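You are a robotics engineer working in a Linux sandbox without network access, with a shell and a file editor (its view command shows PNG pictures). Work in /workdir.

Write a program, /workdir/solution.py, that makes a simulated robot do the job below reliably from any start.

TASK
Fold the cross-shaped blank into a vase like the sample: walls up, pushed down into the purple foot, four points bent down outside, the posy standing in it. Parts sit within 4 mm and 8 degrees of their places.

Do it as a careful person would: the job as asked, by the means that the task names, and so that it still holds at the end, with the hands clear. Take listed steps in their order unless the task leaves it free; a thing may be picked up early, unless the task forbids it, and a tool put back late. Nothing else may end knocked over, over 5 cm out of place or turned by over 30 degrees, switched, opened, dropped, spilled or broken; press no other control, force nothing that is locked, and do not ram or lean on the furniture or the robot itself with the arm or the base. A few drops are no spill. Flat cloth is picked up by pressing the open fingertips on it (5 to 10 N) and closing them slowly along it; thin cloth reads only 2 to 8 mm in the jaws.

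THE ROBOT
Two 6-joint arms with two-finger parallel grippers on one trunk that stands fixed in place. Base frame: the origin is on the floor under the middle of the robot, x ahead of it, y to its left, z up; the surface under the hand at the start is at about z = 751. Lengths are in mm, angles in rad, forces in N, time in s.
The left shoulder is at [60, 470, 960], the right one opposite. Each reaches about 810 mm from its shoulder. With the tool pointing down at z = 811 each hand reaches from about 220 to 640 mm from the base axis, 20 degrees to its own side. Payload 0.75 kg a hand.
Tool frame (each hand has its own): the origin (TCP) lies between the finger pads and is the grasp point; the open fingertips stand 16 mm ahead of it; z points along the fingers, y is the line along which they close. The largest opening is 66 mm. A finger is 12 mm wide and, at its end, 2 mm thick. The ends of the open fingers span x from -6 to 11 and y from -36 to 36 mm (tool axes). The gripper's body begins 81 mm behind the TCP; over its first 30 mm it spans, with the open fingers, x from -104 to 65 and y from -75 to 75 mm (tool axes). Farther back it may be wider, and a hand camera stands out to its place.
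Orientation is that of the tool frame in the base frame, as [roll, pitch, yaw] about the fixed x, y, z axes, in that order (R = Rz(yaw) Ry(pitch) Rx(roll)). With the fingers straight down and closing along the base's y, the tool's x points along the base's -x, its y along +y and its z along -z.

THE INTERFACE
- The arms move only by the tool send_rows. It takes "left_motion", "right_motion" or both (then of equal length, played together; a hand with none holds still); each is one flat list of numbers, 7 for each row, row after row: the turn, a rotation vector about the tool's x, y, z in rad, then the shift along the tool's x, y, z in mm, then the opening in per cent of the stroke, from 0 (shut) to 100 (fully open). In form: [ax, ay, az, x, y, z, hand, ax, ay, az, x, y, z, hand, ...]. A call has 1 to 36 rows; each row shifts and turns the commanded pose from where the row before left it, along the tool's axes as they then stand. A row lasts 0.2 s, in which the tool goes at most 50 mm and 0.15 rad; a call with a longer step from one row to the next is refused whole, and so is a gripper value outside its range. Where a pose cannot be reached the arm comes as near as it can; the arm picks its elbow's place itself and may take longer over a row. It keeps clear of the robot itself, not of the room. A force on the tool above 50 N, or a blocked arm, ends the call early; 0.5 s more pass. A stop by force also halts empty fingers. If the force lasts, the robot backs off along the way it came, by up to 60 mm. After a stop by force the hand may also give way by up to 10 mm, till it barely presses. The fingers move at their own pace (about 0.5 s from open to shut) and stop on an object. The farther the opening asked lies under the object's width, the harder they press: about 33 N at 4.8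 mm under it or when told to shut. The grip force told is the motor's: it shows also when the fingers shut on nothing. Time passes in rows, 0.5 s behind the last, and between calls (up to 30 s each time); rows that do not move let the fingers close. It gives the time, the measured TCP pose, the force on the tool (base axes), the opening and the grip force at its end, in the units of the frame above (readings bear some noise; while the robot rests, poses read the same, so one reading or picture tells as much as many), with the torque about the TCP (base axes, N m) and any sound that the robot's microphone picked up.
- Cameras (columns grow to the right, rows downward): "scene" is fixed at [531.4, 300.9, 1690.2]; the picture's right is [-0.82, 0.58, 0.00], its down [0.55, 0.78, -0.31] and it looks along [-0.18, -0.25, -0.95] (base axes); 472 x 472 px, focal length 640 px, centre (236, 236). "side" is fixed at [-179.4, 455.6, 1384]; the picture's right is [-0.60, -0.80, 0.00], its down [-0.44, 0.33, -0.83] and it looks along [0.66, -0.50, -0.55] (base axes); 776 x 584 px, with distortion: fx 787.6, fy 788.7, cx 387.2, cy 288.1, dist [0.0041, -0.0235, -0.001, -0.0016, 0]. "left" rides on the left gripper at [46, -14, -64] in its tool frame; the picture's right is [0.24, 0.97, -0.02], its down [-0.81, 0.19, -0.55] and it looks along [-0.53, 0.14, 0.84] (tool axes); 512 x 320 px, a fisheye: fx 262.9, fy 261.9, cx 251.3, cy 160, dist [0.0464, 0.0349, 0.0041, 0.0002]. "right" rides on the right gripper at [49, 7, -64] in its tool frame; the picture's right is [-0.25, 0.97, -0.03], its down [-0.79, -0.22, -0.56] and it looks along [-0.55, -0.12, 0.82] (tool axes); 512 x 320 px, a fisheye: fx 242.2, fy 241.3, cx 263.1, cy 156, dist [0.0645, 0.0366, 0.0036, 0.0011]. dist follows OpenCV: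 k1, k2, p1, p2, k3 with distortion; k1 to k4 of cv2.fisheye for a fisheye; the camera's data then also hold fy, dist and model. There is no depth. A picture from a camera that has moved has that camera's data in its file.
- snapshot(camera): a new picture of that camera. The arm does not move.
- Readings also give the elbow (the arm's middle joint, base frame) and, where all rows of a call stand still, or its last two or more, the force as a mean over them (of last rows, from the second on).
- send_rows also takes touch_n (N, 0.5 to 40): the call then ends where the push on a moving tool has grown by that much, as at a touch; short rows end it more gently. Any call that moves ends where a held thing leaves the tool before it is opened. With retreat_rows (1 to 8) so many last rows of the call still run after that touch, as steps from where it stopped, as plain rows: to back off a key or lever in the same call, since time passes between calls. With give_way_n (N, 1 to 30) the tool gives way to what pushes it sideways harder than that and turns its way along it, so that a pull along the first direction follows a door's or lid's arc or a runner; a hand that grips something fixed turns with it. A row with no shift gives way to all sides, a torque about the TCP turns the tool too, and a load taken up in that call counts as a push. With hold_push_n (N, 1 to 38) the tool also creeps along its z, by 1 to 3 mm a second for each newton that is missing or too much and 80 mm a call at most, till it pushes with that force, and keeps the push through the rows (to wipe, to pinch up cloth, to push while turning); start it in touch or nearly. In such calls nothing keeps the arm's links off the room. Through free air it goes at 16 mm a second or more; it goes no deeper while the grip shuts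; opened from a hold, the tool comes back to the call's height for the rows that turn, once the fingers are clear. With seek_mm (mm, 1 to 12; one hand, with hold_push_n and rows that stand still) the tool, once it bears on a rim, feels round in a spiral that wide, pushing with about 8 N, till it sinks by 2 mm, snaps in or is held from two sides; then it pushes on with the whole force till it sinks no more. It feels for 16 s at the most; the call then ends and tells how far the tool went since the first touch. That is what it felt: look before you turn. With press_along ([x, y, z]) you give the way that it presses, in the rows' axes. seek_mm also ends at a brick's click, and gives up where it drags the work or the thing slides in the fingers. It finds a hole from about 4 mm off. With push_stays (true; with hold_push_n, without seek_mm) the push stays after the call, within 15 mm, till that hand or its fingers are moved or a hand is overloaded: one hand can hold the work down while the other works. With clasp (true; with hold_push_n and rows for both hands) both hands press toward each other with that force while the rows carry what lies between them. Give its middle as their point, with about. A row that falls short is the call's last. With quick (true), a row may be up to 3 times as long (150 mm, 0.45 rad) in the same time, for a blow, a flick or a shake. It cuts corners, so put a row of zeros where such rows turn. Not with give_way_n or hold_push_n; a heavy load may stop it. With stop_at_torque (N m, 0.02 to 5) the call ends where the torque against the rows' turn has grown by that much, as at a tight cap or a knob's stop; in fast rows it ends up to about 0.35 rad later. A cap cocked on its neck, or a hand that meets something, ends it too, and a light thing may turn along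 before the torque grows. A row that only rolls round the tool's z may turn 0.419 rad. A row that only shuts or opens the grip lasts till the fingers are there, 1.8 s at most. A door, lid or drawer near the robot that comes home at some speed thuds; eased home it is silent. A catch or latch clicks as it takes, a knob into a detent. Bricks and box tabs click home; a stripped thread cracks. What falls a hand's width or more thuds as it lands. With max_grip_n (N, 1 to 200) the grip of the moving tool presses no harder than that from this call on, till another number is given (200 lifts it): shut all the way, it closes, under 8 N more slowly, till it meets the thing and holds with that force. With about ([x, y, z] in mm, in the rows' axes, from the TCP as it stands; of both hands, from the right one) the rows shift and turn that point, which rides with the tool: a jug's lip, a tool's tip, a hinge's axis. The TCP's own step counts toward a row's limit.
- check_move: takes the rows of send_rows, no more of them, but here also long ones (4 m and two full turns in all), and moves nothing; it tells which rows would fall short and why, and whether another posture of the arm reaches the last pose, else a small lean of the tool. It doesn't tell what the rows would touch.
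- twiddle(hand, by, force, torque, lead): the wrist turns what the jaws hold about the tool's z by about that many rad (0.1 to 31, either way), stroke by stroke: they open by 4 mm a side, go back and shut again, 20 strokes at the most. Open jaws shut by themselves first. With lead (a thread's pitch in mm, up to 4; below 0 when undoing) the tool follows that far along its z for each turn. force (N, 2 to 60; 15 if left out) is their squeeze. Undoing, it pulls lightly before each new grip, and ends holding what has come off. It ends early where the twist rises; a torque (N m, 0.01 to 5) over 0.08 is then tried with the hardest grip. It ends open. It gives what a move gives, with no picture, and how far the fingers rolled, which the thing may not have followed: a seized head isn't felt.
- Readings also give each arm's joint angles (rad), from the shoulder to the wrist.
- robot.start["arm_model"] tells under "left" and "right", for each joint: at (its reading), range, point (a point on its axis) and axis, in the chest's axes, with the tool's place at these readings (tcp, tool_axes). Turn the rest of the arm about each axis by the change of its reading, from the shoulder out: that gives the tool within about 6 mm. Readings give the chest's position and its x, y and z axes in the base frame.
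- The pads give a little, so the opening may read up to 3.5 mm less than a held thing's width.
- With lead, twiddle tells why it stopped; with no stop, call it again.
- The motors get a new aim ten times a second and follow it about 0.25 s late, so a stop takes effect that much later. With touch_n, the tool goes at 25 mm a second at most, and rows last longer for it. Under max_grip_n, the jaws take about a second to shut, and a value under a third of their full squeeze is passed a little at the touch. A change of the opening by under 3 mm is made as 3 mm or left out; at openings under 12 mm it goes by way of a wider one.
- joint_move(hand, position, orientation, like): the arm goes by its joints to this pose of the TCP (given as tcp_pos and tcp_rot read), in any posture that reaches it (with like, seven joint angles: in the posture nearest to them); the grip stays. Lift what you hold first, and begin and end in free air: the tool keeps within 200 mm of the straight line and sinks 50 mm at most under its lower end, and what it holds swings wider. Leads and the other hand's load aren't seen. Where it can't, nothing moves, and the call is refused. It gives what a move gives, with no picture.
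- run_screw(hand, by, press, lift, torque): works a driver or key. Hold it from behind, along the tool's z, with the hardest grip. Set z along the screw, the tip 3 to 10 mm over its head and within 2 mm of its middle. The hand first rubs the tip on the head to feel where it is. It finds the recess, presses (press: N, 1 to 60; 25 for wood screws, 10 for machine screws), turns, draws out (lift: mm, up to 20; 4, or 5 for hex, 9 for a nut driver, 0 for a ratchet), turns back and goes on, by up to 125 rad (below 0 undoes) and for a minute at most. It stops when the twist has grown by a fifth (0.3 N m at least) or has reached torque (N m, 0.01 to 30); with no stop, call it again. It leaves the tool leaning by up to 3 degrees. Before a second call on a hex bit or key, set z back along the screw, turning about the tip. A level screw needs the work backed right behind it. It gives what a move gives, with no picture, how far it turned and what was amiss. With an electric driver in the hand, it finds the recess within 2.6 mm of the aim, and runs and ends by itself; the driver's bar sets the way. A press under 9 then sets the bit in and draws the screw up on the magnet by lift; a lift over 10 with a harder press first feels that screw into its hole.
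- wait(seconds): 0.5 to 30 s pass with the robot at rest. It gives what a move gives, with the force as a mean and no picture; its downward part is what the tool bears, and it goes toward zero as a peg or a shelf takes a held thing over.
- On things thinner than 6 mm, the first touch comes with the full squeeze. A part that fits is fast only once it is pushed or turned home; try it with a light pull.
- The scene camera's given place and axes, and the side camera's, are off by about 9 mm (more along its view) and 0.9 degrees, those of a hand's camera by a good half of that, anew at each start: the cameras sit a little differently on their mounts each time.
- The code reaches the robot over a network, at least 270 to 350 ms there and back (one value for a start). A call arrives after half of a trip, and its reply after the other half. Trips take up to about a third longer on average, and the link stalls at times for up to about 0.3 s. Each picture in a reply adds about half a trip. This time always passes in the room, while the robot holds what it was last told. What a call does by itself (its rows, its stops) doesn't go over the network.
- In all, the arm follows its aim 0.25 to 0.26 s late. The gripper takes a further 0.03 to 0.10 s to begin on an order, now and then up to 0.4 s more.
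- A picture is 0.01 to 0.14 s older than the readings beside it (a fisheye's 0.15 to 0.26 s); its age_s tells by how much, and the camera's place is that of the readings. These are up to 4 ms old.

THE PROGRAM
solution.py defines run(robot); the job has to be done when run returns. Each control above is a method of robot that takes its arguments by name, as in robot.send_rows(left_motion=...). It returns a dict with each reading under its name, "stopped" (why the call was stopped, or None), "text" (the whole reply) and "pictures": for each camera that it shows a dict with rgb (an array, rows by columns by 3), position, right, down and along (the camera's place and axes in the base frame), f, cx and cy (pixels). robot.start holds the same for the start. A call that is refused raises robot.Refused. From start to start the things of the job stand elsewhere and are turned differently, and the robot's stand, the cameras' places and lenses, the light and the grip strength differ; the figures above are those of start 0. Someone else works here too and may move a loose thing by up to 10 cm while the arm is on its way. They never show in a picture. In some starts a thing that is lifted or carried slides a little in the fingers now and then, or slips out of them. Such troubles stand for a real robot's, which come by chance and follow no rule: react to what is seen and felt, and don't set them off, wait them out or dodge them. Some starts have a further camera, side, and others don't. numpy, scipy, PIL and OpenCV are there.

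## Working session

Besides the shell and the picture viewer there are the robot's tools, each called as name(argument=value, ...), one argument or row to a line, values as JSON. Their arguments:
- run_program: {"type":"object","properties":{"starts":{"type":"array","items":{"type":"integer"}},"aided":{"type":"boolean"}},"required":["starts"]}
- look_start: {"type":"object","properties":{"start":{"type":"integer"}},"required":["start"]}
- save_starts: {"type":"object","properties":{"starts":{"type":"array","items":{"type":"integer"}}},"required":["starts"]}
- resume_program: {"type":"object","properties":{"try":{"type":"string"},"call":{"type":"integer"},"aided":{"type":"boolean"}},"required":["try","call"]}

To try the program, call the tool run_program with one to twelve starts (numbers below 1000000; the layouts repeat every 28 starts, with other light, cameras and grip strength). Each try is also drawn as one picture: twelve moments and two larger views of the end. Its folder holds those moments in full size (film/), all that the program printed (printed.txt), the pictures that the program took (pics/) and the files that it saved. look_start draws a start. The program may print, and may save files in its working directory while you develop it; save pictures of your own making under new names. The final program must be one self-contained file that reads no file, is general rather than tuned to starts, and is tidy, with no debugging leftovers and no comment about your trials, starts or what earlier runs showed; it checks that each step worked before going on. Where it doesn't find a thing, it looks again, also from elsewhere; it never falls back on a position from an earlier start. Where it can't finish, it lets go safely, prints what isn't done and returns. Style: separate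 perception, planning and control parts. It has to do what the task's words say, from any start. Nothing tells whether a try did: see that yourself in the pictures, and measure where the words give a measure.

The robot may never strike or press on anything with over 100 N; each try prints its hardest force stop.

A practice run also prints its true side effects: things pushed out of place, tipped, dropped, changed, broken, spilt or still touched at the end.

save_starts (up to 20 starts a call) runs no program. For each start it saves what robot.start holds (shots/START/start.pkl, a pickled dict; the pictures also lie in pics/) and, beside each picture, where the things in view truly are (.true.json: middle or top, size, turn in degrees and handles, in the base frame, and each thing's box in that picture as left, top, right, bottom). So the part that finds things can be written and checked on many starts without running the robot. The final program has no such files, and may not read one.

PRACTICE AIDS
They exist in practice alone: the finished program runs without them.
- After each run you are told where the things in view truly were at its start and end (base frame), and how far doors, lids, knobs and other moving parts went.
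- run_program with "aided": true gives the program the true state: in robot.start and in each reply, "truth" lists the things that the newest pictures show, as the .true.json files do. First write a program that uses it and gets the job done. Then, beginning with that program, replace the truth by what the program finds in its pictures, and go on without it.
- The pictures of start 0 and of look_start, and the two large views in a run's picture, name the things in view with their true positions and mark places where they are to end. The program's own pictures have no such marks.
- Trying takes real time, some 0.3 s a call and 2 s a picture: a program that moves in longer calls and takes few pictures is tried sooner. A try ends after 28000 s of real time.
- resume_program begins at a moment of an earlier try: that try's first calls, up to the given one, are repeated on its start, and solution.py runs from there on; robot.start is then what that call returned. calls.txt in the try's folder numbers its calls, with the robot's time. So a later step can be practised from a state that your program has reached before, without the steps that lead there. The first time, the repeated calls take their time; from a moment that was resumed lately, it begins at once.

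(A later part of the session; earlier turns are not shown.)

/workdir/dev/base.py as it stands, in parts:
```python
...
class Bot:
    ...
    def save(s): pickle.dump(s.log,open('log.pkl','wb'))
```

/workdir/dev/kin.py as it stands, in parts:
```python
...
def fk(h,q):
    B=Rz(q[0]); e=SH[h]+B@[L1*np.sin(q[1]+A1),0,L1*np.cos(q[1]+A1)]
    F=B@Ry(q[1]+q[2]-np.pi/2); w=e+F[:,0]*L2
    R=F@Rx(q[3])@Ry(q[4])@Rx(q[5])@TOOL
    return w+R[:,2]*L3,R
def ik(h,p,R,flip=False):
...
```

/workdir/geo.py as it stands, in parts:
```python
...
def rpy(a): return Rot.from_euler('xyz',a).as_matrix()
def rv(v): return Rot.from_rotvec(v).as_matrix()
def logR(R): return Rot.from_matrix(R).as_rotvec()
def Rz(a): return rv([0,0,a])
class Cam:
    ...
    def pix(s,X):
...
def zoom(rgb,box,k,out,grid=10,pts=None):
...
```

run_program(
  starts=[14,26,22],
  aided=true,
)

```text
start 14: the program ran to its end; ended at 143 s after 90 calls; force stops 0; side effects: none; picture: runs/006_start14/film.png
truly, at the start (base frame, mm): purple vase foot middle [437.0, -58.0, 769.0], turned 11.0 degrees; blossom vase blank middle [361.0, 149.0, 781.0], turned -83.0 degrees; paper posy middle [332.0, -140.0, 836.0], turned -138.0 degrees; sample vase middle [411.0, -244.0, 848.0], turned -91.0 degrees; blossom vase blank front point middle [250.0, 136.0, 781.0], turned to -0.0 degrees (shut -122.0, open 0.0); blossom vase blank front wall middle [298.0, 142.0, 781.0], turned to -0.1 degrees (shut 90.0, open 0.0); blossom vase blank right point middle [374.0, 39.0, 780.0], turned to -0.0 degrees (shut -122.0, open 0.0); blossom vase blank right wall middle [368.0, 86.0, 781.0], turned to -0.2 degrees (shut 90.0, open 0.0); folding board middle [362.0, 1.0, 761.0], turned -91.0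 degrees; blossom vase blank left wall middle [353.0, 212.0, 781.0], turned to -0.2 degrees (shut 90.0, open 0.0); blossom vase blank back wall middle [423.0, 156.0, 781.0], turned to -0.1 degrees (shut 90.0, open 0.0); blossom vase blank left point middle [348.0, 259.0, 781.0], turned to -0.0 degrees (shut -122.0, open 0.0); blossom vase blank back point middle [471.0, 162.0, 781.0], turned to -0.0 degrees (shut -122.0, open 0.0); bone folder middle [555.0, -298.0, 745.0], turned 22.0 degrees; lilac blossom paper middle [628.0, -28.0, 744.0], its own corners [[667.0, 46.0, 742.0], [661.0, -104.0, 742.0], [661.0, -104.0, 743.0], [667.0, 46.0, 743.0]], 51% lying open; cotton swab middle [617.0, 118.0, 787.0], turned -88.0 degrees
truly, at the end (base frame, mm): purple vase foot middle [437.0, -58.0, 769.0], turned 11.0 degrees; blossom vase blank middle [361.0, 149.0, 781.0], turned -83.0 degrees; paper posy middle [332.0, -140.0, 836.0], turned -138.0 degrees; blossom vase blank left wall middle [353.0, 212.0, 781.0], turned to -0.2 degrees (shut 90.0, open 0.0); blossom vase blank front wall middle [298.0, 142.0, 781.0], turned to -0.1 degrees (shut 90.0, open 0.0); blossom vase blank back wall middle [423.0, 156.0, 781.0], turned to -0.1 degrees (shut 90.0, open 0.0); blossom vase blank left point middle [348.0, 259.0, 781.0], turned to -0.0 degrees (shut -122.0, open 0.0); blossom vase blank right wall middle [368.0, 86.0, 781.0], turned to -0.2 degrees (shut 90.0, open 0.0); blossom vase blank front point middle [250.0, 136.0, 781.0], turned to -0.0 degrees (shut -122.0, open 0.0); blossom vase blank back point middle [471.0, 162.0, 781.0], turned to -0.0 degrees (shut -122.0, open 0.0); blossom vase blank right point middle [374.0, 39.0, 780.0], turned to -0.0 degrees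 (shut -122.0, open 0.0); folding board middle [362.0, 1.0, 761.0], turned -91.0 degrees; sample vase middle [411.0, -244.0, 848.0], turned -91.0 degrees; cotton swab middle [617.0, 118.0, 787.0], turned -88.0 degrees; cotton swab middle [619.0, 123.0, 783.0], turned -114.0 degrees; cotton swab middle [620.0, 121.0, 783.0], turned -157.0 degrees
truly, parts that move: blossom vase blank front point turns from -122 (shut) to 0 (open) degrees: -0 at the start, -0 to -0 on the way, -0 at the end; blossom vase blank front wall turns from 90 (shut) to 0 (open) degrees: -0.1 at the start, -0.1 to -0.1 on the way, -0.1 at the end; blossom vase blank right point turns from -122 (shut) to 0 (open) degrees: -0 at the start, -0 to -0 on the way, -0 at the end; blossom vase blank right wall turns from 90 (shut) to 0 (open) degrees: -0.2 at the start, -0.2 to -0.2 on the way, -0.2 at the end; blossom vase blank left wall turns from 90 (shut) to 0 (open) degrees: -0.2 at the start, -0.2 to -0.2 on the way, -0.2 at the end; blossom vase blank back wall turns from 90 (shut) to 0 (open) degrees: -0.1 at the start, -0.1 to -0.1 on the way, -0.1 at the end; blossom vase blank left point turns from -122 (shut) to 0 (open) degrees: -0 at the start, -0 to -0 on the way, -0 at the end; blossom vase blank back point turns from -122 (shut) to 0 (open) degrees: -0 at the start, -0 to -0 on the way, -0 at the end
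, 13.0, -3.0] gap 32.5 0.1 None t 69.9
51 left to [402.86 167.88 894.07] err [ 0.14 -1.38 -6.97] [ 0.25  1.   -0.16] F [14.2, -8.9, -1.0] gap 65.5 0.1 None t 72.2
53 left to [357.62 128.86 923.27] err [ 1.48 -1.86 -4.47] [ 0.02  0.84 -0.24] F [9.0, -10.6, -0.6] gap 65.5 0.1 None t 75.2
55 left to [325.65 145.28 971.16] err [-1.75 -2.88 -3.06] [-0.08  0.54 -0.9 ] F [7.6, -9.8, 1.9] gap 65.5 0.2 None t 79.8
57 left to [349.52  94.   882.51] err [-0.22  0.5   2.79] [-0.16  0.29  0.09] F [-8.5, 13.3, -0.1] gap 65.5 0.1 None t 82.5
59 left to [346.14 205.37 894.31] err [-0.14 -3.17 -1.81] [-0.02  0.73 -0.35] F [8.2, -6.1, -2.7] gap 0.0 21.0 None t 85.6
61 left to [318.91 209.68 899.79] err [ 1.39 -1.78 -0.29] [-0.66  0.68  0.17] F [7.4, -6.1, -1.3] gap 66.1 0.0 None t 88.1
63 left to [342.47 186.93 912.19] err [-2.37  2.87 -0.69] [-0.12  0.66  0.46] F [-5.3, 7.3, -1.5] gap 66.1 0.1 None t 92.4
65 left to [362.17 132.18 893.08] err [-3.67 -1.58  1.02] [-0.28  0.29 -0.85] F [-9.9, 9.3, -1.1] gap 66.1 0.2 None t 97.5
67 left to [268.83 149.72 931.43] err [ 3.77 -1.72 -0.43] [0.15 0.33 0.07] F [3.8, -9.5, 0.2] gap 66.1 0.1 None t 100.3
69 left to [325.48 200.16 907.92] err [-2.18 -1.96  3.58] [-0.62  0.18 -0.54] F [-3.2, 1.2, 0.9] gap 16.2 0.0 None t 103.4
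71 left to [334.28 115.82 905.77] err [0.72 2.28 1.33] [0.02 0.27 0.22] F [-6.5, 10.8, -1.2] gap 66.1 0.1 None t 106.6
73 left to [419.76 201.39 914.51] err [-2.96 -1.59  0.29] [-0.35  0.61 -0.3 ] F [-10.2, 5.8, -0.1] gap 66.1 0.0 None t 110.8
75 left to [306.31 172.19 869.2 ] err [ 2.39 -1.49  3.5 ] [-0.52 -0.22  0.15] F [1.6, -0.8, 4.0] gap 66.1 0.1 None t 115.4
77 left to [315.46 147.04 877.39] err [-0.06  3.56  1.41] [-0.08  0.09  0.6 ] F [-3.9, 8.9, -0.1] gap 66.1 0.0 None t 118.0
79 left to [303.16 152.76 942.32] err [-3.56  0.94 -6.42] [ 0.91  0.87 -0.4 ] F [0.1, -0.1, -4.8] gap 33.1 0.0 None t 121.8
81 left to [382.2  215.71 965.49] err [-5.   -1.51 -0.29] [-0.36  0.76 -0.12] F [-8.6, 4.6, -1.0] gap 66.1 0.1 None t 126.9
83 left to [314.9  131.73 969.33] err [-0.6   2.27  0.77] [-0.05  0.72 -0.21] F [-5.0, 8.3, -2.1] gap 66.1 0.0 None t 130.8
85 left to [293.51 148.42 896.09] err [ 0.69 -0.32 -2.39] [0.21 0.39 0.48] F [4.3, -9.2, -1.8] gap 66.1 0.1 None t 134.6
87 left to [319.72 177.49 895.41] err [-0.72 -3.79 -0.51] [ 0.23  0.36 -0.44] F [5.4, -7.3, -1.9] gap 66.1 0.0 None t 138.9
89 left to [360.4  179.67 938.28] err [-4.2   0.73  0.52] [-0.33  0.29 -0.8 ] F [-6.9, 5.3, -2.0] gap 0.0 21.6 None t 142.0

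start 26: the program ran to its end; ended at 142 s after 90 calls; force stops 0; side effects: none; picture: runs/006_start26/film.png
truly, at the start (base frame, mm): purple vase foot middle [435.0, -39.0, 782.0], turned 176.0 degrees; blossom vase blank middle [361.0, 165.0, 794.0], turned 96.0 degrees; paper posy middle [335.0, -152.0, 849.0], turned 8.0 degrees; blossom vase blank left wall middle [367.0, 102.0, 794.0], turned to -0.2 degrees (shut 90.0, open 0.0); sample vase middle [430.0, -228.0, 861.0], turned -88.0 degrees; blossom vase blank back wall middle [298.0, 158.0, 794.0], turned to -0.1 degrees (shut 90.0, open 0.0); blossom vase blank left point middle [373.0, 54.0, 794.0], turned to -0.0 degrees (shut -122.0, open 0.0); blossom vase blank back point middle [250.0, 153.0, 794.0], turned to -0.0 degrees (shut -122.0, open 0.0); blossom vase blank front wall middle [423.0, 171.0, 794.0], turned to -0.1 degrees (shut 90.0, open 0.0); blossom vase blank right wall middle [354.0, 227.0, 794.0], turned to -0.2 degrees (shut 90.0, open 0.0); blossom vase blank front point middle [471.0, 177.0, 794.0], turned to -0.0 degrees (shut -122.0, open 0.0); folding board middle [369.0, 15.0, 774.0], turned -88.0 degrees; blossom vase blank right point middle [349.0, 275.0, 794.0], turned to -0.0 degrees (shut -122.0, open 0.0); crumpled green paper ball middle [546.0, 235.0, 769.0], turned -132.0 degrees; cotton swab middle [609.0, 100.0, 791.0], turned -62.0 degrees; cotton swab middle [609.0, 108.0, 791.0], turned -154.0 degrees
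truly, at the end (base frame, mm): purple vase foot middle [435.0, -39.0, 782.0], turned 176.0 degrees; blossom vase blank middle [361.0, 165.0, 794.0], turned 96.0 degrees; paper posy middle [335.0, -152.0, 849.0], turned 8.0 degrees; blossom vase blank right wall middle [354.0, 227.0, 794.0], turned to -0.2 degrees (shut 90.0, open 0.0); blossom vase blank back wall middle [298.0, 158.0, 794.0], turned to -0.1 degrees (shut 90.0, open 0.0); blossom vase blank right point middle [349.0, 275.0, 794.0], turned to -0.0 degrees (shut -122.0, open 0.0); blossom vase blank back point middle [250.0, 153.0, 794.0], turned to -0.0 degrees (shut -122.0, open 0.0); blossom vase blank front wall middle [423.0, 171.0, 794.0], turned to -0.1 degrees (shut 90.0, open 0.0); blossom vase blank left wall middle [367.0, 102.0, 794.0], turned to -0.2 degrees (shut 90.0, open 0.0); blossom vase blank front point middle [471.0, 177.0, 794.0], turned to -0.0 degrees (shut -122.0, open 0.0); blossom vase blank left point middle [373.0, 54.0, 794.0], turned to -0.0 degrees (shut -122.0, open 0.0); folding board middle [369.0, 15.0, 774.0], turned -88.0 degrees; crumpled green paper ball middle [546.0, 235.0, 769.0], turned -132.0 degrees; sample vase middle [430.0, -228.0, 861.0], turned -88.0 degrees; cotton swab middle [609.0, 108.0, 791.0], turned -154.0 degrees; cotton swab middle [611.0, 106.0, 791.0], turned -35.0 degrees
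truly, parts that move: blossom vase blank left wall turns from 90 (shut) to 0 (open) degrees: -0.2 at the start, -0.2 to -0.2 on the way, -0.2 at the end; blossom vase blank back wall turns from 90 (shut) to 0 (open) degrees: -0.1 at the start, -0.1 to -0.1 on the way, -0.1 at the end; blossom vase blank left point turns from -122 (shut) to 0 (open) degrees: -0 at the start, -0 to -0 on the way, -0 at the end; blossom vase blank back point turns from -122 (shut) to 0 (open) degrees: -0 at the start, -0 to -0 on the way, -0 at the end; blossom vase blank front wall turns from 90 (shut) to 0 (open) degrees: -0.1 at the start, -0.1 to -0.1 on the way, -0.1 at the end; blossom vase blank right wall turns from 90 (shut) to 0 (open) degrees: -0.2 at the start, -0.2 to -0.2 on the way, -0.2 at the end; blossom vase blank front point turns from -122 (shut) to 0 (open) degrees: -0 at the start, -0 to -0 on the way, -0 at the end; blossom vase blank right point turns from -122 (shut) to 0 (open) degrees: -0 at the start, -0 to -0 on the way, -0 at the end
.6, -3.2] gap 33.0 0.1 None t 69.7
51 left to [402.86 183.88 907.07] err [-0.46 -1.68 -6.47] [ 0.36  0.86 -0.05] F [13.0, -7.7, -1.0] gap 66.0 0.1 None t 72.0
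53 left to [357.62 144.86 936.27] err [ 0.98 -0.36 -4.67] [ 0.25  0.48 -0.18] F [8.5, -9.5, -0.8] gap 66.0 0.1 None t 74.9
55 left to [325.65 161.28 984.16] err [-1.05 -2.18 -2.16] [-0.    0.32 -0.96] F [7.0, -8.4, 2.1] gap 66.0 0.1 None t 79.6
57 left to [349.52 110.   895.51] err [-0.12  1.1   2.49] [-0.4  -0.04  0.21] F [-9.5, 12.2, -1.6] gap 66.0 0.0 None t 82.2
59 left to [346.14 221.37 907.31] err [-1.04 -3.37 -0.81] [-0.41  0.68 -0.51] F [7.0, -4.8, -1.7] gap 0.0 20.1 None t 85.3
61 left to [318.91 225.68 912.79] err [ 1.29 -0.88  0.11] [-0.41  0.47 -0.07] F [7.1, -3.8, -1.5] gap 66.0 0.0 None t 87.8
63 left to [342.47 202.93 925.19] err [-1.57  3.07  0.91] [-0.17  0.38  0.52] F [-5.9, 6.2, -1.3] gap 66.0 0.1 None t 92.1
65 left to [362.17 148.18 906.08] err [-3.47 -0.58  1.62] [-0.03  0.   -1.04] F [-8.9, 8.5, -1.4] gap 66.0 0.0 None t 97.2
67 left to [268.83 165.72 944.43] err [ 1.07 -0.62 -1.03] [ 0.18  0.   -0.09] F [4.8, -8.4, -0.7] gap 66.0 0.1 None t 100.1
69 left to [325.48 216.16 920.92] err [-2.98 -1.36  2.28] [-0.79 -0.15 -0.34] F [-4.0, 2.0, 0.5] gap 16.2 0.1 None t 103.2
71 left to [334.28 131.82 918.77] err [-0.78  2.18  1.73] [-0.21  0.07  0.06] F [-6.5, 11.2, -1.5] gap 66.0 0.1 None t 106.3
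73 left to [419.76 217.39 927.51] err [-2.46 -1.99  1.59] [-0.26  0.38 -0.23] F [-8.4, 4.0, -1.1] gap 66.0 0.1 None t 110.6
75 left to [404.24 125.93 976.02] err [1.46 1.97 1.58] [-0.33  0.25  0.02] F [-14.1, 13.5, -5.2] gap 66.0 0.1 None t 116.3
77 left to [306.31 188.19 882.2 ] err [ 2.19 -0.99  0.4 ] [0.19 0.1  0.28] F [5.8, -6.7, -1.7] gap 66.0 0.0 None t 119.7
79 left to [315.46 163.04 890.39] err [0.24 3.26 1.71] [-0.16  0.17  0.46] F [-4.4, 8.0, 0.3] gap 33.0 0.0 None t 122.4
81 left to [303.16 168.76 955.32] err [-4.06  0.64 -6.72] [ 0.88  0.59 -0.84] F [-0.1, -0.7, -5.4] gap 66.0 0.1 None t 126.0
83 left to [382.2  231.71 978.49] err [-3.9  -1.11 -0.39] [-0.46  0.59 -0.41] F [-4.2, 1.5, 0.0] gap 66.0 0.0 None t 131.1
85 left to [314.9  147.73 982.33] err [-1.4   2.57  1.67] [ 0.02  0.13 -0.19] F [-4.4, 9.7, -2.5] gap 66.0 0.0 None t 135.1
87 left to [293.51 164.42 909.09] err [ 1.59 -0.32 -1.79] [-0.28  0.16  0.63] F [4.1, -8.0, -1.4] gap 66.0 0.1 None t 138.8
89 left to [307.24 214.07 894.13] err [-1.04 -3.17  0.57] [-0.27  0.6  -0.31] F [4.6, -6.7, -1.2] gap 0.0 19.7 None t 141.8

start 22: the program ran to its end; ended at 147 s after 90 calls; force stops 0; side effects: none; picture: runs/006_start22/film.png
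truly, at the start (base frame, mm): purple vase foot middle [424.0, -72.0, 783.0], turned -177.0 degrees; blossom vase blank middle [394.0, 211.0, 795.0], turned 78.0 degrees; paper posy middle [398.0, -202.0, 851.0], turned 17.0 degrees; blossom vase blank left point middle [372.0, 103.0, 795.0], turned to -0.0 degrees (shut -122.0, open 0.0); blossom vase blank left wall middle [381.0, 150.0, 795.0], turned to -0.1 degrees (shut 90.0, open 0.0); blossom vase blank back wall middle [332.0, 224.0, 795.0], turned to -0.1 degrees (shut 90.0, open 0.0); blossom vase blank back point middle [285.0, 234.0, 795.0], turned to -0.0 degrees (shut -122.0, open 0.0); folding board middle [414.0, 58.0, 776.0], turned -81.0 degrees; blossom vase blank front wall middle [456.0, 199.0, 795.0], turned to -0.1 degrees (shut 90.0, open 0.0); sample vase middle [502.0, -176.0, 862.0], turned -81.0 degrees; blossom vase blank right wall middle [407.0, 273.0, 795.0], turned to -0.2 degrees (shut 90.0, open 0.0); blossom vase blank front point middle [503.0, 189.0, 795.0], turned to -0.0 degrees (shut -122.0, open 0.0); blossom vase blank right point middle [417.0, 320.0, 795.0], turned to -0.0 degrees (shut -122.0, open 0.0); crumpled green paper ball middle [541.0, 275.0, 770.0], turned -69.0 degrees
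truly, at the end (base frame, mm): purple vase foot middle [424.0, -72.0, 783.0], turned -177.0 degrees; blossom vase blank middle [394.0, 211.0, 795.0], turned 78.0 degrees; paper posy middle [398.0, -202.0, 851.0], turned 17.0 degrees; blossom vase blank back wall middle [332.0, 224.0, 795.0], turned to -0.1 degrees (shut 90.0, open 0.0); blossom vase blank back point middle [285.0, 234.0, 795.0], turned to -0.0 degrees (shut -122.0, open 0.0); blossom vase blank right wall middle [407.0, 273.0, 795.0], turned to -0.2 degrees (shut 90.0, open 0.0); blossom vase blank right point middle [417.0, 320.0, 795.0], turned to -0.0 degrees (shut -122.0, open 0.0); blossom vase blank left wall middle [381.0, 150.0, 795.0], turned to -0.1 degrees (shut 90.0, open 0.0); blossom vase blank front wall middle [456.0, 199.0, 795.0], turned to -0.1 degrees (shut 90.0, open 0.0); blossom vase blank left point middle [372.0, 103.0, 795.0], turned to -0.0 degrees (shut -122.0, open 0.0); blossom vase blank front point middle [503.0, 189.0, 795.0], turned to -0.0 degrees (shut -122.0, open 0.0); crumpled green paper ball middle [541.0, 275.0, 770.0], turned -69.0 degrees; folding board middle [414.0, 58.0, 776.0], turned -81.0 degrees; cotton swab middle [667.0, 244.0, 794.0], turned -114.0 degrees; cotton swab middle [670.0, 244.0, 795.0], turned 4.0 degrees; sample vase middle [502.0, -176.0, 862.0], turned -81.0 degrees
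truly, parts that move: blossom vase blank left point turns from -122 (shut) to 0 (open) degrees: -0 at the start, -0 to -0 on the way, -0 at the end; blossom vase blank left wall turns from 90 (shut) to 0 (open) degrees: -0.1 at the start, -0.1 to -0.1 on the way, -0.1 at the end; blossom vase blank back wall turns from 90 (shut) to 0 (open) degrees: -0.1 at the start, -0.1 to -0.1 on the way, -0.1 at the end; blossom vase blank back point turns from -122 (shut) to 0 (open) degrees: -0 at the start, -0 to -0 on the way, -0 at the end; blossom vase blank front wall turns from 90 (shut) to 0 (open) degrees: -0.1 at the start, -0.1 to -0.1 on the way, -0.1 at the end; blossom vase blank right wall turns from 90 (shut) to 0 (open) degrees: -0.2 at the start, -0.2 to -0.2 on the way, -0.2 at the end; blossom vase blank front point turns from -122 (shut) to 0 (open) degrees: -0 at the start, -0 to -0 on the way, -0 at the end; blossom vase blank right point turns from -122 (shut) to 0 (open) degrees: -0 at the start, -0 to -0 on the way, -0 at the end
-1.9] gap 32.7 0.0 None t 71.7
51 left to [435.86 229.88 908.07] err [-1.06 -2.48 -8.17] [-0.06  1.27 -0.21] F [14.6, -5.7, -1.0] gap 65.7 0.1 None t 74.1
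53 left to [390.62 190.86 937.27] err [ 0.98 -0.96 -5.87] [-0.28  0.97 -0.22] F [8.4, -7.8, -1.4] gap 65.7 0.1 None t 77.1
55 left to [358.65 207.28 985.16] err [-0.75 -1.88 -3.06] [-0.11  0.83 -0.79] F [7.3, -6.9, 0.8] gap 65.7 0.1 None t 81.9
57 left to [382.52 156.   896.51] err [-1.12 -0.2  -0.01] [-0.43  0.48  0.21] F [-9.0, 10.8, 0.0] gap 65.7 0.1 None t 84.7
59 left to [379.14 267.37 908.31] err [-1.24 -2.07 -3.21] [-0.41  0.74 -0.28] F [8.1, -3.5, -2.4] gap 0.0 15.1 None t 87.8
61 left to [351.91 271.68 913.79] err [ 0.89 -0.38 -0.59] [-0.83  0.71  0.03] F [7.6, -3.6, -1.7] gap 65.7 0.1 None t 90.4
63 left to [375.47 248.93 926.19] err [-3.77  1.87 -1.19] [-0.76  0.65  0.48] F [-7.5, 5.4, -1.1] gap 65.7 0.0 None t 94.8
65 left to [395.17 194.18 907.08] err [-2.57 -0.78  0.72] [-0.38  0.45 -0.84] F [-8.6, 5.9, -0.4] gap 65.7 0.1 None t 100.0
67 left to [301.83 211.72 945.43] err [ 0.67 -1.42  0.27] [ 0.04  0.39 -0.06] F [5.5, -6.9, 0.8] gap 65.7 0.0 None t 103.0
69 left to [358.48 262.16 921.92] err [-4.68  0.54 -0.62] [-0.57  0.51 -0.19] F [-7.9, 2.9, -0.9] gap 16.2 0.2 None t 106.1
71 left to [367.28 177.82 919.77] err [-0.98  1.78  1.43] [-0.54  0.55 -0.3 ] F [-6.7, 8.4, -0.8] gap 65.7 0.1 None t 109.3
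73 left to [452.76 263.39 928.51] err [-2.36 -1.39  0.79] [-0.54  0.41  0.05] F [-11.4, 4.2, -1.2] gap 65.7 0.0 None t 113.9
75 left to [437.24 171.93 977.02] err [0.36 0.67 0.48] [-0.72  0.35 -0.23] F [-10.3, 8.4, -2.1] gap 65.7 0.0 None t 119.7
77 left to [339.31 234.19 883.2 ] err [ 0.09 -1.19 -1.2 ] [-0.24  0.65  0.32] F [5.5, -6.1, -3.6] gap 65.7 0.2 None t 123.2
79 left to [348.46 209.04 891.39] err [-1.56  3.16  1.51] [-0.42  0.54  0.46] F [-4.1, 6.8, 0.0] gap 32.7 0.0 None t 126.0
81 left to [336.16 214.76 956.32] err [-3.76 -0.16 -6.12] [ 0.71  0.89 -0.56] F [0.0, 0.5, -5.3] gap 65.7 0.0 None t 129.8
83 left to [415.2  277.71 979.49] err [-4.3  -1.11 -1.09] [-0.7   0.73  0.05] F [-9.1, 1.7, -1.4] gap 65.7 0.1 None t 134.9
85 left to [347.9  193.73 983.33] err [-0.5   2.17  1.47] [-0.59  0.44 -0.19] F [-5.7, 7.9, -2.2] gap 65.7 0.1 None t 138.9
87 left to [326.51 210.42 910.09] err [-0.51 -1.62 -1.19] [-0.18  0.34  0.48] F [4.6, -7.8, -2.0] gap 65.7 0.0 None t 142.7
89 left to [340.24 260.07 895.13] err [-1.64 -4.47  0.07] [-0.42  0.62 -0.25] F [5.8, -4.9, -2.6] gap 0.0 16.7 None t 145.9
```

```bash
cd /workdir && sed -n 2,30p runs/006_start14/printed.txt | cut -c1-110 | awk 'NR%2==1' && cat > fitb.py <<'E'
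from geo import *
from scipy.ndimage import map_coordinates, gaussian_filter
exec(open('dev/kin.py').read())
def outline(step=4):
    P=[];N=[]
    arm=[(28,-25.6),(100,-25.6),None,(101,-24.5),(110,-24.5),(131,0),(110,24.5),(101,24.5),None,(100,25.6),(28,25.6)]
    for k in range(4):
        R=Rz(k*np.pi/2)
        for a,b in zip(arm,arm[1:]):
            if a is None or b is None: continue
            a=np.array([*a,0.]);b=np.array([*b,0.]);l=np.linalg.norm(b-a);d=(b-a)/l
            n=max(1,int(l/step))
            for t in (np.arange(n)+.5)/n: P.append(R@(a+t*(b-a)));N.append(R@[d[1],-d[0],0])
    return np.array(P),np.array(N)
BP,BN=outline()
def fitblank(c,R,t,spans=(20,14,8,4,3,3)):
    "R,t: blank in camera frame"
    im=c.rgb.astype(np.float32); g=gaussian_filter(im.mean(2),0.7)
    for span in spans:
        u=c.pix(BP@R.T+t); T=np.cross([0,0,1],BN); d=c.pix((BP+T)@R.T+t)-u; o=c.pix((BP+BN)@R.T+t)-u
        n=np.c_[d[:,1],-d[:,0]];n/=np.linalg.norm(n,axis=1)[:,None];n*=np.sign((n*o).sum(1))[:,None]
        s=np.arange(-span-3,span+3.01,0.5); q=u[:,None]+n[:,None]*s[None,:,None]-0.5
        v=map_coordinates(g,[q[...,1],q[...,0]],order=1,cval=np.nan)
        gr=v[:,4:-8]-v[:,8:-4]; ins=v[:,:-12];out=v[:,12:]
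        sc=np.nan_to_num(np.where((ins>130)&(out<ins*0.7)&(out>45),gr,0)); j=sc[:,1:-1].argmax(1)+1;i=np.arange(len(j))
        ok=sc[i,j]>30; a,b,cc=gr[i,j-1],gr[i,j],gr[i,j+1]
        off=s[6:-6][j]+0.5*np.clip(0.5*(a-cc)/(a-2*b+cc-1e-9),-1,1); ok&=np.isfinite(off)
        m=(u+n*off[:,None])[ok];nn=n[ok];P=BP[ok]
        if ok.sum()<20: return None
        f=lambda x:((c.pix(P@(rv(x[:3])@R).T+t+x[3:6])-m)*nn).sum(1)+x[6]
        r=least_squares(lambda x:np.r_[f(x),x[6]*(1 if span<5 else 30)],np.zeros(7),loss='cauchy',f_scale=max(0.3,span/8))
        R=rv(r.x[:3])@R;t=t+r.x[3:6]
    return R,t,(np.abs(r.fun)<0.7).sum(),np.median(np.abs(r.fun)),r.x[6]
if __name__=='__main__':
  import sys
  for run in sys.argv[1:]:
    L=pickle.load(open(f'runs/{run}/log.pkl','rb'))
    T={t['name']:t for t in L[0][1]['truth']}
    pts=np.array([T[n]['centre'] for n in T if 'point' in n or 'wall' in n]);c0=pts.mean(0);c0[2]+=.5
    d=pts-c0; yaw=np.angle(((d[:,0]+1j*d[:,1])**4).sum())/4;R0=Rz(yaw)
    D=[]
    for i,l in enumerate(L):
        if l[0]=='snap':
            c=Cam(l[1]['pictures']['left']);r=L[i-1][1]
            f=fitblank(c,c.R.T@R0,c.R.T@(c0-c.p))
            if f is None: continue
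            p=np.array(r['left_tcp_pos']);R=rpy(r['left_tcp_rot'])
            Rc=R0@f[0].T;pc=c0-Rc@f[1]
            D.append(dict(q=ik('left',p,R),qc=ik('left',*l[2]['left']),Rc=Rc,pc=pc,p=p,R=R,cp=c.p,cR=c.R,n=f[2],Rb=f[0],tb=f[1],c0=c0,R0=R0,res=f[3],bias=f[4]))
    print(run,[d['n'] for d in D][:12],np.mean([d['res'] for d in D]),np.mean([d['bias'] for d in D]))
    pickle.dump(D,open(f'dev/cal_{run}.pkl','wb'))
E
python3 fitb.py 006_start14 006_start26 006_start22
cat > t.py <<'E'
from geo import *
exec(open('dev/kin.py').read())
for run in ['006_start14','006_start26','006_start22']:
    D=[d for d in pickle.load(open(f'dev/cal_{run}.pkl','rb')) if d['n']>60]
    M=np.mean([d['R'].T@(d['cp']-d['p']) for d in D],0);MR=D[0]['R'].T@D[0]['cR']
    print(run,len(D),'mount scatter',np.std([d['R'].T@(d['cp']-d['p']) for d in D],0))
    def res(x,mode):
        o=[]
        for d in D:
            R=d['cR']@MR.T;q=ik('left',d['cp']-R@M,R)
            dq=x[:6].copy()
            if mode>0:
                J=np.array([(fk('left',q+np.eye(6)[i]*1e-4)[0]+fk('left',q+np.eye(6)[i]*1e-4)[1]@[-10,0,-110]-fk('left',q)[0]-fk('left',q)[1]@[-10,0,-110])/1e-4 for i in range(6)])
                dq=dq+x[12:18]*J[:,2]/[100,400,300,50,50,10]
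            if mode>1: dq=dq+x[18:24]*np.tanh((d['qc']-q)/0.002)
            p,R=fk('left',q+dq);pc=p+R@(M+x[6:9]);Rc=R@rv(x[9:12])@MR
            o.append(np.r_[pc+Rc@d['tb']-d['c0'],np.degrees(logR(Rc@d['Rb']@d['R0'].T))])
        return np.array(o)
    e=res(np.zeros(24),0);print('raw',e.mean(0),e.std(0))
    for mode in (0,1,2):
        r=least_squares(lambda x:np.r_[(res(x,mode)*[1,1,1,2,2,2]).ravel(),x/np.r_[[.1]*6,[10]*3,[.02]*3,[.1]*12]],np.zeros(24),loss='soft_l1')
        print(mode,res(r.x,mode).std(0),'dq',np.degrees(r.x[:6]),'m',r.x[6:9],np.degrees(r.x[9:12]),'\n      ',np.degrees(r.x[12:]))
E
python3 t.py
```

```text
2 left to [301. 149. 981.] err [ 0.3 -1.6 -2.6] [ 0.21  0.29 -0.09] F [5.3, -8.7, 1.5] gap 66.1 0.0 None t 3.7
4 left to [301. 149. 985.] err [-0.7  0.  -5.6] [ 0.49  0.46 -0.09] F [1.4, -2.1, -3.0] gap 66.1 0.1 None t 5.
6 left to [301. 149. 989.] err [-2.   1.3 -8.2] [ 0.89  0.8  -0.15] F [-1.0, 0.8, -5.8] gap 66.1 0.1 None t 7.
8 left to [301. 149. 993.] err [-2.   1.7 -8.7] [ 0.89  0.8  -0.15] F [-0.2, 0.4, -5.6] gap 66.1 0.1 None t 9.
10 left to [301. 149. 989.] err [-1.4  0.8 -4.6] [ 0.61  0.57 -0.09] F [0.8, -1.5, -2.7] gap 66.1 0.1 None t 1
12 left to [301. 149. 985.] err [ 0.2 -1.2 -0.7] [-0.03  0.23 -0.09] F [2.4, -3.9, 0.0] gap 66.1 0.1 None t 13
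14 left to [301. 149. 981.] err [ 0.4 -1.6  0.8] [-0.21  0.   -0.09] F [3.9, -5.7, 3.1] gap 66.1 0.0 None t 15
16 left to [301. 149. 977.] err [ 0.5 -1.7  2.5] [-0.38 -0.11 -0.09] F [3.3, -4.6, 2.8] gap 66.1 0.1 None t 17
18 left to [301. 149. 973.] err [ 0.1 -1.4  3. ] [-0.38 -0.23 -0.09] F [2.6, -4.3, 3.2] gap 66.1 0.1 None t 19
20 left to [305. 149. 973.] err [-3.1 -0.9  2.6] [-0.38 -0.11 -0.32] F [-4.0, 2.2, 0.7] gap 66.1 0.1 None t 22
22 left to [309. 149. 973.] err [-4.6  0.8  0.1] [-0.09  0.11 -0.32] F [-8.0, 7.6, -3.1] gap 66.1 0.0 None t 2
24 left to [313. 149. 973.] err [-3.7  1.5 -0.4] [ 0.03  0.17 -0.32] F [-7.4, 8.5, -2.6] gap 66.1 0.1 None t 2
26 left to [309. 149. 973.] err [ 0.4  1.5 -0.4] [ 0.03  0.17 -0.32] F [-1.8, 3.1, -1.5] gap 66.1 0.1 None t 2
28 left to [305. 149. 973.] err [ 3.1  0.4 -0.5] [-0.03  0.11  0.03] F [5.8, -5.5, 2.5] gap 66.1 0.1 None t 30
30 left to [301. 149. 973.] err [ 3.2  0.  -3.3] [ 0.21  0.29 -0.02] F [8.0, -9.0, 1.3] gap 66.1 0.0 None t 32
006_start14 [np.int64(75), np.int64(144), np.int64(107), np.int64(159), np.int64(149), np.int64(165), np.int64(161), np.int64(162), np.int64(140), np.int64(154), np.int64(139), np.int64(139)] 0.10856324007122418 0.06695317473179664
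006_start26 [np.int64(100), np.int64(157), np.int64(126), np.int64(157), np.int64(135), np.int64(169), np.int64(157), np.int64(162), np.int64(140), np.int64(149), np.int64(154), np.int64(138)] 0.11317888890618037 0.0790838851274242
006_start22 [np.int64(48), np.int64(149), np.int64(102), np.int64(136), np.int64(122), np.int64(149), np.int64(134), np.int64(156), np.int64(116), np.int64(87), np.int64(116), np.int64(95)] 0.1007003850081714 0.02097649465710791
006_start14 30 mount scatter [0.16 0.16 0.14]
raw [-6.81  2.57 -3.84 -1.31  3.17  2.26] [3.93 6.59 4.67 0.79 0.42 0.73]
0 [0.32 0.38 0.83 0.16 0.26 0.05] dq [-1.43  0.29 -0.11  3.08 -0.9  -0.3 ] m [ 1.34 -2.07 -4.15] [-0.41 -0.83  0.01] 
       [0. 0. 0. 0. 0. 0. 0. 0. 0. 0. 0. 0.]
1 [0.3  0.35 0.83 0.16 0.25 0.05] dq [-1.44  0.18  0.18  3.08 -0.84 -0.29] m [ 1.23 -2.05 -3.7 ] [-0.4  -0.86  0.01] 
       [ 0.   -0.05  0.32 -0.13 -0.02 -0.1   0.    0.    0.    0.    0.    0.  ]
2 [0.29 0.35 0.83 0.16 0.25 0.05] dq [-1.44  0.18  0.18  2.89 -0.83 -0.29] m [ 1.22 -2.05 -3.67] [-0.4  -0.86  0.01] 
       [-0.   -0.04  0.32 -0.13 -0.02 -0.11  0.    0.01  0.    0.19  0.01  0.  ]
006_start26 30 mount scatter [0.23 0.2  0.18]
raw [ 4.17 -7.1  -7.86 -1.75  0.63  0.38] [4.82 7.52 2.66 0.38 0.69 0.38]
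0 [0.49 0.62 1.41 0.2  0.4  0.11] dq [-0.39  0.46 -0.65  1.47  0.79 -0.49] m [ 8.99 -3.29 -9.35] [-0.45  0.36 -0.01] 
       [0. 0. 0. 0. 0. 0. 0. 0. 0. 0. 0. 0.]
1 [0.42 0.56 1.27 0.21 0.41 0.11] dq [-0.4   1.01 -0.47  1.47  0.87 -0.49] m [ 9.03 -3.23 -9.19] [-0.44  0.35 -0.01] 
       [ 0.    0.5   0.28 -0.02 -0.07 -0.02  0.    0.    0.    0.    0.    0.  ]
2 [0.43 0.56 1.26 0.2  0.41 0.11] dq [-0.4   1.06 -0.64  1.48  0.85 -0.5 ] m [ 9.04 -3.23 -9.33] [-0.44  0.34 -0.01] 
       [-0.    0.53  0.1  -0.04 -0.04 -0.09 -0.03  0.01  0.   -0.02 -0.02 -0.01]
006_start22 29 mount scatter [0.17 0.17 0.12]
raw [ 4.51 -4.1   0.78 -0.38 -1.69 -0.47] [2.01 3.43 3.15 0.54 0.5  0.43]
0 [0.54 0.74 1.89 0.32 0.51 0.12] dq [ 0.57  0.3  -0.48 -0.49  1.28  0.15] m [ 0.67 -0.56  0.33] [0.33 0.66 0.01] 
       [0. 0. 0. 0. 0. 0. 0. 0. 0. 0. 0. 0.]
1 [0.32 0.63 1.72 0.34 0.5  0.09] dq [ 0.54  1.21 -0.28 -0.46  1.37  0.12] m [ 0.79 -0.41  0.5 ] [0.36 0.67 0.01] 
       [ 0.    0.83  0.37  0.06 -0.1  -0.4   0.    0.    0.    0.    0.    0.  ]
2 [0.33 0.62 1.72 0.34 0.51 0.09] dq [ 0.55  1.24 -0.25  0.18  1.37  0.13] m [ 0.83 -0.45  0.46] [0.35 0.66 0.01] 
       [ 0.    0.85  0.4   0.05 -0.1  -0.41 -0.02  0.01 -0.01 -0.65 -0.03 -0.02]
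```

```bash
cd /workdir && cat >> t.py <<'E'
    x=r.x;E=[]
    for d in D:
        R=d['Rc']@MR.T@rv(x[9:12]).T;p=d['pc']-R@(M+x[6:9]); qt=ik('left',p,R)
        R=d['cR']@MR.T;q=ik('left',d['cp']-R@M,R)
        J=np.array([(fk('left',q+np.eye(6)[i]*1e-4)[0]+fk('left',q+np.eye(6)[i]*1e-4)[1]@[-10,0,-110]-fk('left',q)[0]-fk('left',q)[1]@[-10,0,-110])/1e-4 for i in range(6)])
        E.append(np.r_[np.degrees(qt-q),J[:,2],np.degrees(d['qc']-q),d['n'],np.degrees(q-d['q'])])
    np.save(f'dev/E_{run}.npy',E)
E
python3 t.py >/dev/null; python3 -c "
import numpy as np
np.set_printoptions(precision=2,suppress=True,linewidth=200)
for r in ['22','26']:
  E=np.load(f'dev/E_006_start{r}.npy');E=E[np.argsort(E[:,10])]
  print(E[:,[0,1,2,3,4,5,9,10,11,18]]); print(np.abs(E[:,19:]).max(0))
try:
  import matplotlib; print('mpl')
except Exception as e: print(e)
"
```

```text
[[  0.83   0.16  -0.25  -0.94   1.     0.76   8.07 -36.81  -2.7  102.  ]
 [  0.84   0.6   -0.41  -1.5    1.23   1.35 -18.64 -31.95   0.09 119.  ]
 [  0.76   0.48  -0.72  -1.1    1.48   0.91  20.6  -25.59   0.07  89.  ]
 [  0.51   0.66  -0.77  -0.4    1.46  -0.07 -21.33 -24.43   3.7  126.  ]
 [  0.57   0.56  -0.63  -0.53   1.43   0.1  -19.01 -23.75   3.31 139.  ]
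 [  1.34   0.43  -0.53  -1.32   0.92   1.35  15.13 -20.47  -3.05 116.  ]
 [  0.58   0.19  -0.28  -0.54   1.07   0.13 -19.6  -18.76  -1.23 111.  ]
 [  0.88   0.59  -0.88  -1.1    1.51   1.04  24.85 -16.38  -2.68  78.  ]
 [  0.39   0.49  -0.73  -0.27   1.52  -0.15   5.44 -15.98   0.92 149.  ]
 [  0.54   0.62  -0.89  -0.52   1.77   0.23  31.19 -14.82   2.47 113.  ]
 [  0.32   0.38  -0.71  -0.24   1.51  -0.16   6.03 -11.58   0.74 147.  ]
 [  0.58   0.83  -1.23  -0.52   2.     0.27  28.13  -9.46   0.79 103.  ]
 [  0.33   0.03  -0.04  -0.15   0.91  -0.17  21.77  -6.38  -1.81 150.  ]
 [  0.1    0.23  -1.68   0.37   2.75  -0.81 -21.65  -4.03  -0.15 134.  ]
 [  2.29   1.93  -2.33  -2.73   2.21   3.13   9.93  -3.84  -1.22  95.  ]
 [  1.4    0.25  -0.65  -1.39   0.88   1.75  31.09  -3.67  -4.64 123.  ]
 [  0.15  -0.23  -0.78   0.13   1.69  -0.81 -37.75  -0.94   1.18 103.  ]
 [  0.25   0.43  -0.73  -0.19   1.37  -0.54 -30.66  -0.46   4.26 114.  ]
 [  0.31   0.58  -0.91  -0.38   1.46  -0.29 -35.21   5.11   3.89 149.  ]
 [  0.48   0.96  -1.43  -0.51   1.92  -0.11 -22.12   7.16   2.51 156.  ]
 [  0.39   0.23  -0.38  -0.2    1.19  -0.    26.15  11.15  -3.22 120.  ]
 [  0.39   0.36  -0.74  -0.31   1.45  -0.02   3.53  11.62  -1.27 130.  ]
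 [  0.35   0.34  -1.05  -0.3    1.74   0.06  19.59  15.22  -2.2  122.  ]
 [  0.45   0.66  -1.28  -0.43   1.71  -0.02 -14.41  16.47   2.42 136.  ]
 [  0.46   0.64  -1.2   -0.51   1.78  -0.17 -37.25  21.13   2.93 132.  ]
 [  0.5    1.27  -2.97  -0.5    2.84   0.11   6.5   23.14  -2.63 110.  ]
 [  0.65  -0.25   0.31  -0.47   0.48   0.41  22.76  25.22  -3.71 114.  ]
 [  0.41   0.47  -1.22  -0.31   1.88  -0.33 -33.67  29.59   4.9  116.  ]
 [  0.19   0.67  -1.6   -0.11   1.94  -0.36 -18.07  32.55   4.07  87.  ]]
[0.1  0.1  0.17 0.2  0.18 0.19]
[[ -0.79   0.53  -0.47   2.12   0.31  -1.39 -11.16 -42.99   0.08 157.  ]
 [ -0.65   0.48  -0.4    1.63   0.31  -0.73 -15.2  -32.22   3.7  149.  ]
 [ -0.71   0.25  -0.36   2.06   0.82  -1.24  14.48 -31.69  -2.76 126.  ]
 [ -0.64   0.38  -0.34   1.66   0.32  -0.76 -12.88 -30.09   3.21 158.  ]
 [ -0.74   0.51  -0.59   1.87   0.57  -1.03 -15.62 -22.78  -1.25 149.  ]
 [ -0.4    0.44  -0.41   1.59   0.47  -0.61  18.83 -17.47  -3.12 140.  ]
 [ -0.08   0.48  -0.59   1.03   0.55   0.16  26.57 -16.15  -0.05 109.  ]
 [ -0.29   0.6   -0.78   1.29   0.95  -0.34   8.14 -13.3    0.74 157.  ]
 [ -0.44   0.66  -0.87   1.51   0.93  -0.57   8.3  -10.76   0.73 162.  ]
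 [ -0.2    0.42  -0.55   1.31   0.59  -0.22  28.66 -10.74  -2.74 106.  ]
 [ -0.28   0.4   -0.71   1.21   0.92  -0.18  34.68  -7.5    2.45 124.  ]
 [ -0.45   0.7   -1.57   1.64   1.82  -0.74 -19.97  -7.48  -0.21 157.  ]
 [ -0.73   0.32  -0.96   1.9    1.15  -1.06 -36.28  -5.96   1.16 151.  ]
 [ -0.67   0.4   -0.49   1.6    0.45  -0.77 -28.08  -5.76   4.24 141.  ]
 [ -0.32   0.5   -0.86   1.22   1.03  -0.18  30.2   -4.49   0.77 124.  ]
 [ -0.42   0.46  -0.71   1.54   0.84  -0.53  23.49  -2.88  -1.92 156.  ]
 [ -0.25   0.39  -0.35   1.34   0.31  -0.37  11.32  -2.36  -1.3  138.  ]
 [ -0.71   0.48  -0.72   1.67   0.69  -0.87 -34.54  -0.77   3.79 169.  ]
 [ -0.19   0.43  -0.39   1.58   0.34  -0.48  33.55   0.47  -4.65 120.  ]
 [ -0.44   0.81  -1.06   1.42   1.04  -0.58 -22.13   4.28   2.45 162.  ]
 [ -1.89   1.34  -0.31   3.65   1.66  -3.77  44.72   6.85  -4.17 100.  ]
 [ -0.52   0.42  -0.57   1.62   0.63  -0.64   3.15  11.91  -1.32 148.  ]
 [ -0.36   0.64  -1.07   1.43   1.19  -0.37  26.01  14.1   -3.31 126.  ]
 [ -0.48   1.19  -2.01   1.48   1.72  -0.61 -16.18  14.62   2.41 157.  ]
 [ -0.58   0.27  -0.57   1.64   0.73  -0.63  18.6   17.32  -2.22 135.  ]
 [ -0.34   1.31  -3.     1.88   3.06  -1.   -38.5   17.76   2.95 155.  ]
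 [ -0.46   0.22  -0.62   1.5    0.71  -0.53   4.64  24.11  -2.7  130.  ]
 [ -0.45   1.25  -2.57   1.64   2.59  -1.06 -35.67  26.23   4.86 154.  ]
 [ -0.46   0.23  -0.33   1.57   0.48  -0.57  21.05  26.96  -3.71 135.  ]
 [ -0.55   0.6   -0.95   1.52   0.84  -0.67 -21.02  30.52   4.06 149.  ]]
[0.12 0.23 0.39 0.24 0.3  0.3 ]
No module named 'matplotlib'
```

```bash
cd /workdir && cat > t2.py <<'E'
from geo import *
exec(open('dev/kin.py').read())
for run in ['006_start14','006_start26','006_start22']:
    L=[l for l in pickle.load(open(f'runs/{run}/log.pkl','rb')) if l[0]=='go'][30:]
    E=[];S=[];G=[]
    for a,b in zip(L,L[1:]):
        p0,R0=a[2]['left'];p1,R1=b[2]['left']
        qc=ik('left',p1,R1);qp=ik('left',p1+(p0-p1)*.25,R1@rv(logR(R1.T@R0)*.25))
        q=ik('left',b[1]['left_tcp_pos'],rpy(b[1]['left_tcp_rot']))
        J=np.array([(fk('left',q+np.eye(6)[i]*1e-4)[0]+fk('left',q+np.eye(6)[i]*1e-4)[1]@[-10,0,-110]-fk('left',q)[0]-fk('left',q)[1]@[-10,0,-110])/1e-4 for i in range(6)])
        E.append(qc-q);S.append(qc-qp);G.append(J[:,2])
    E=np.degrees(E);S=np.degrees(S);G=np.array(G)
    for j in range(6):
        ok=np.abs(S[:,j])>1.2
        A=np.c_[np.sign(S[ok,j]),np.ones(ok.sum()),G[ok,j]/300*(j in(1,2))]
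        x=np.linalg.lstsq(A,E[ok,j],rcond=None)[0];print(run,j,ok.sum(),x,(A@x-E[ok,j]).std().round(3))
E
python3 t2.py
python3 -c "
from geo import *
L=pickle.load(open('runs/006_start14/log.pkl','rb'))
S=[(L[i-1][1]['left_finger_gap'],l[1]['pictures']['left']['rgb']) for i,l in enumerate(L) if l[0]=='snap']
print([s[0] for s in S])
ims=[]
for k in (3,4,9,14):
    im=(255*(S[k][1]/255.)**0.55).astype(np.uint8)
    ims.append(zoom(im,(0,60,512,320),1.7,None,grid=20))
Image.fromarray(np.vstack([np.hstack(ims[:2]),np.hstack(ims[2:])])).save('v/a.png')
"
```

```text
006_start14 0 24 [ 0.25 -0.1   0.  ] 0.12
006_start14 1 26 [0.58 0.78 0.73] 0.156
006_start14 2 26 [0.49 2.2  2.23] 0.243
006_start14 3 28 [0.02 0.49 0.  ] 0.285
006_start14 4 28 [ 0.08 -0.22  0.  ] 0.212
006_start14 5 25 [ 0.29 -0.37  0.  ] 0.268
006_start26 0 25 [ 0.21 -0.04  0.  ] 0.12
006_start26 1 27 [0.56 0.98 0.73] 0.175
006_start26 2 27 [0.38 2.31 2.52] 0.194
006_start26 3 27 [-0.09  0.36  0.  ] 0.314
006_start26 4 28 [ 0.08 -0.05  0.  ] 0.257
006_start26 5 25 [ 0.16 -0.29  0.  ] 0.346
006_start22 0 23 [ 0.19 -0.14  0.  ] 0.204
006_start22 1 25 [0.62 1.57 1.27] 0.151
006_start22 2 29 [0.38 1.89 2.05] 0.257
006_start22 3 27 [0.08 0.74 0.  ] 0.269
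006_start22 4 28 [ 0.07 -0.11  0.  ] 0.201
006_start22 5 25 [ 0.17 -0.54  0.  ] 0.363
[66.1, 66.1, 66.1, 66.1, 15.9, 65.5, 65.5, 65.5, 65.5, 32.5, 65.5, 65.5, 65.5, 65.5, 0.0, 66.1, 66.1, 66.1, 66.1, 16.2, 66.1, 66.1, 66.1, 66.1, 33.1, 66.1, 66.1, 66.1, 66.1, 0.0]
```

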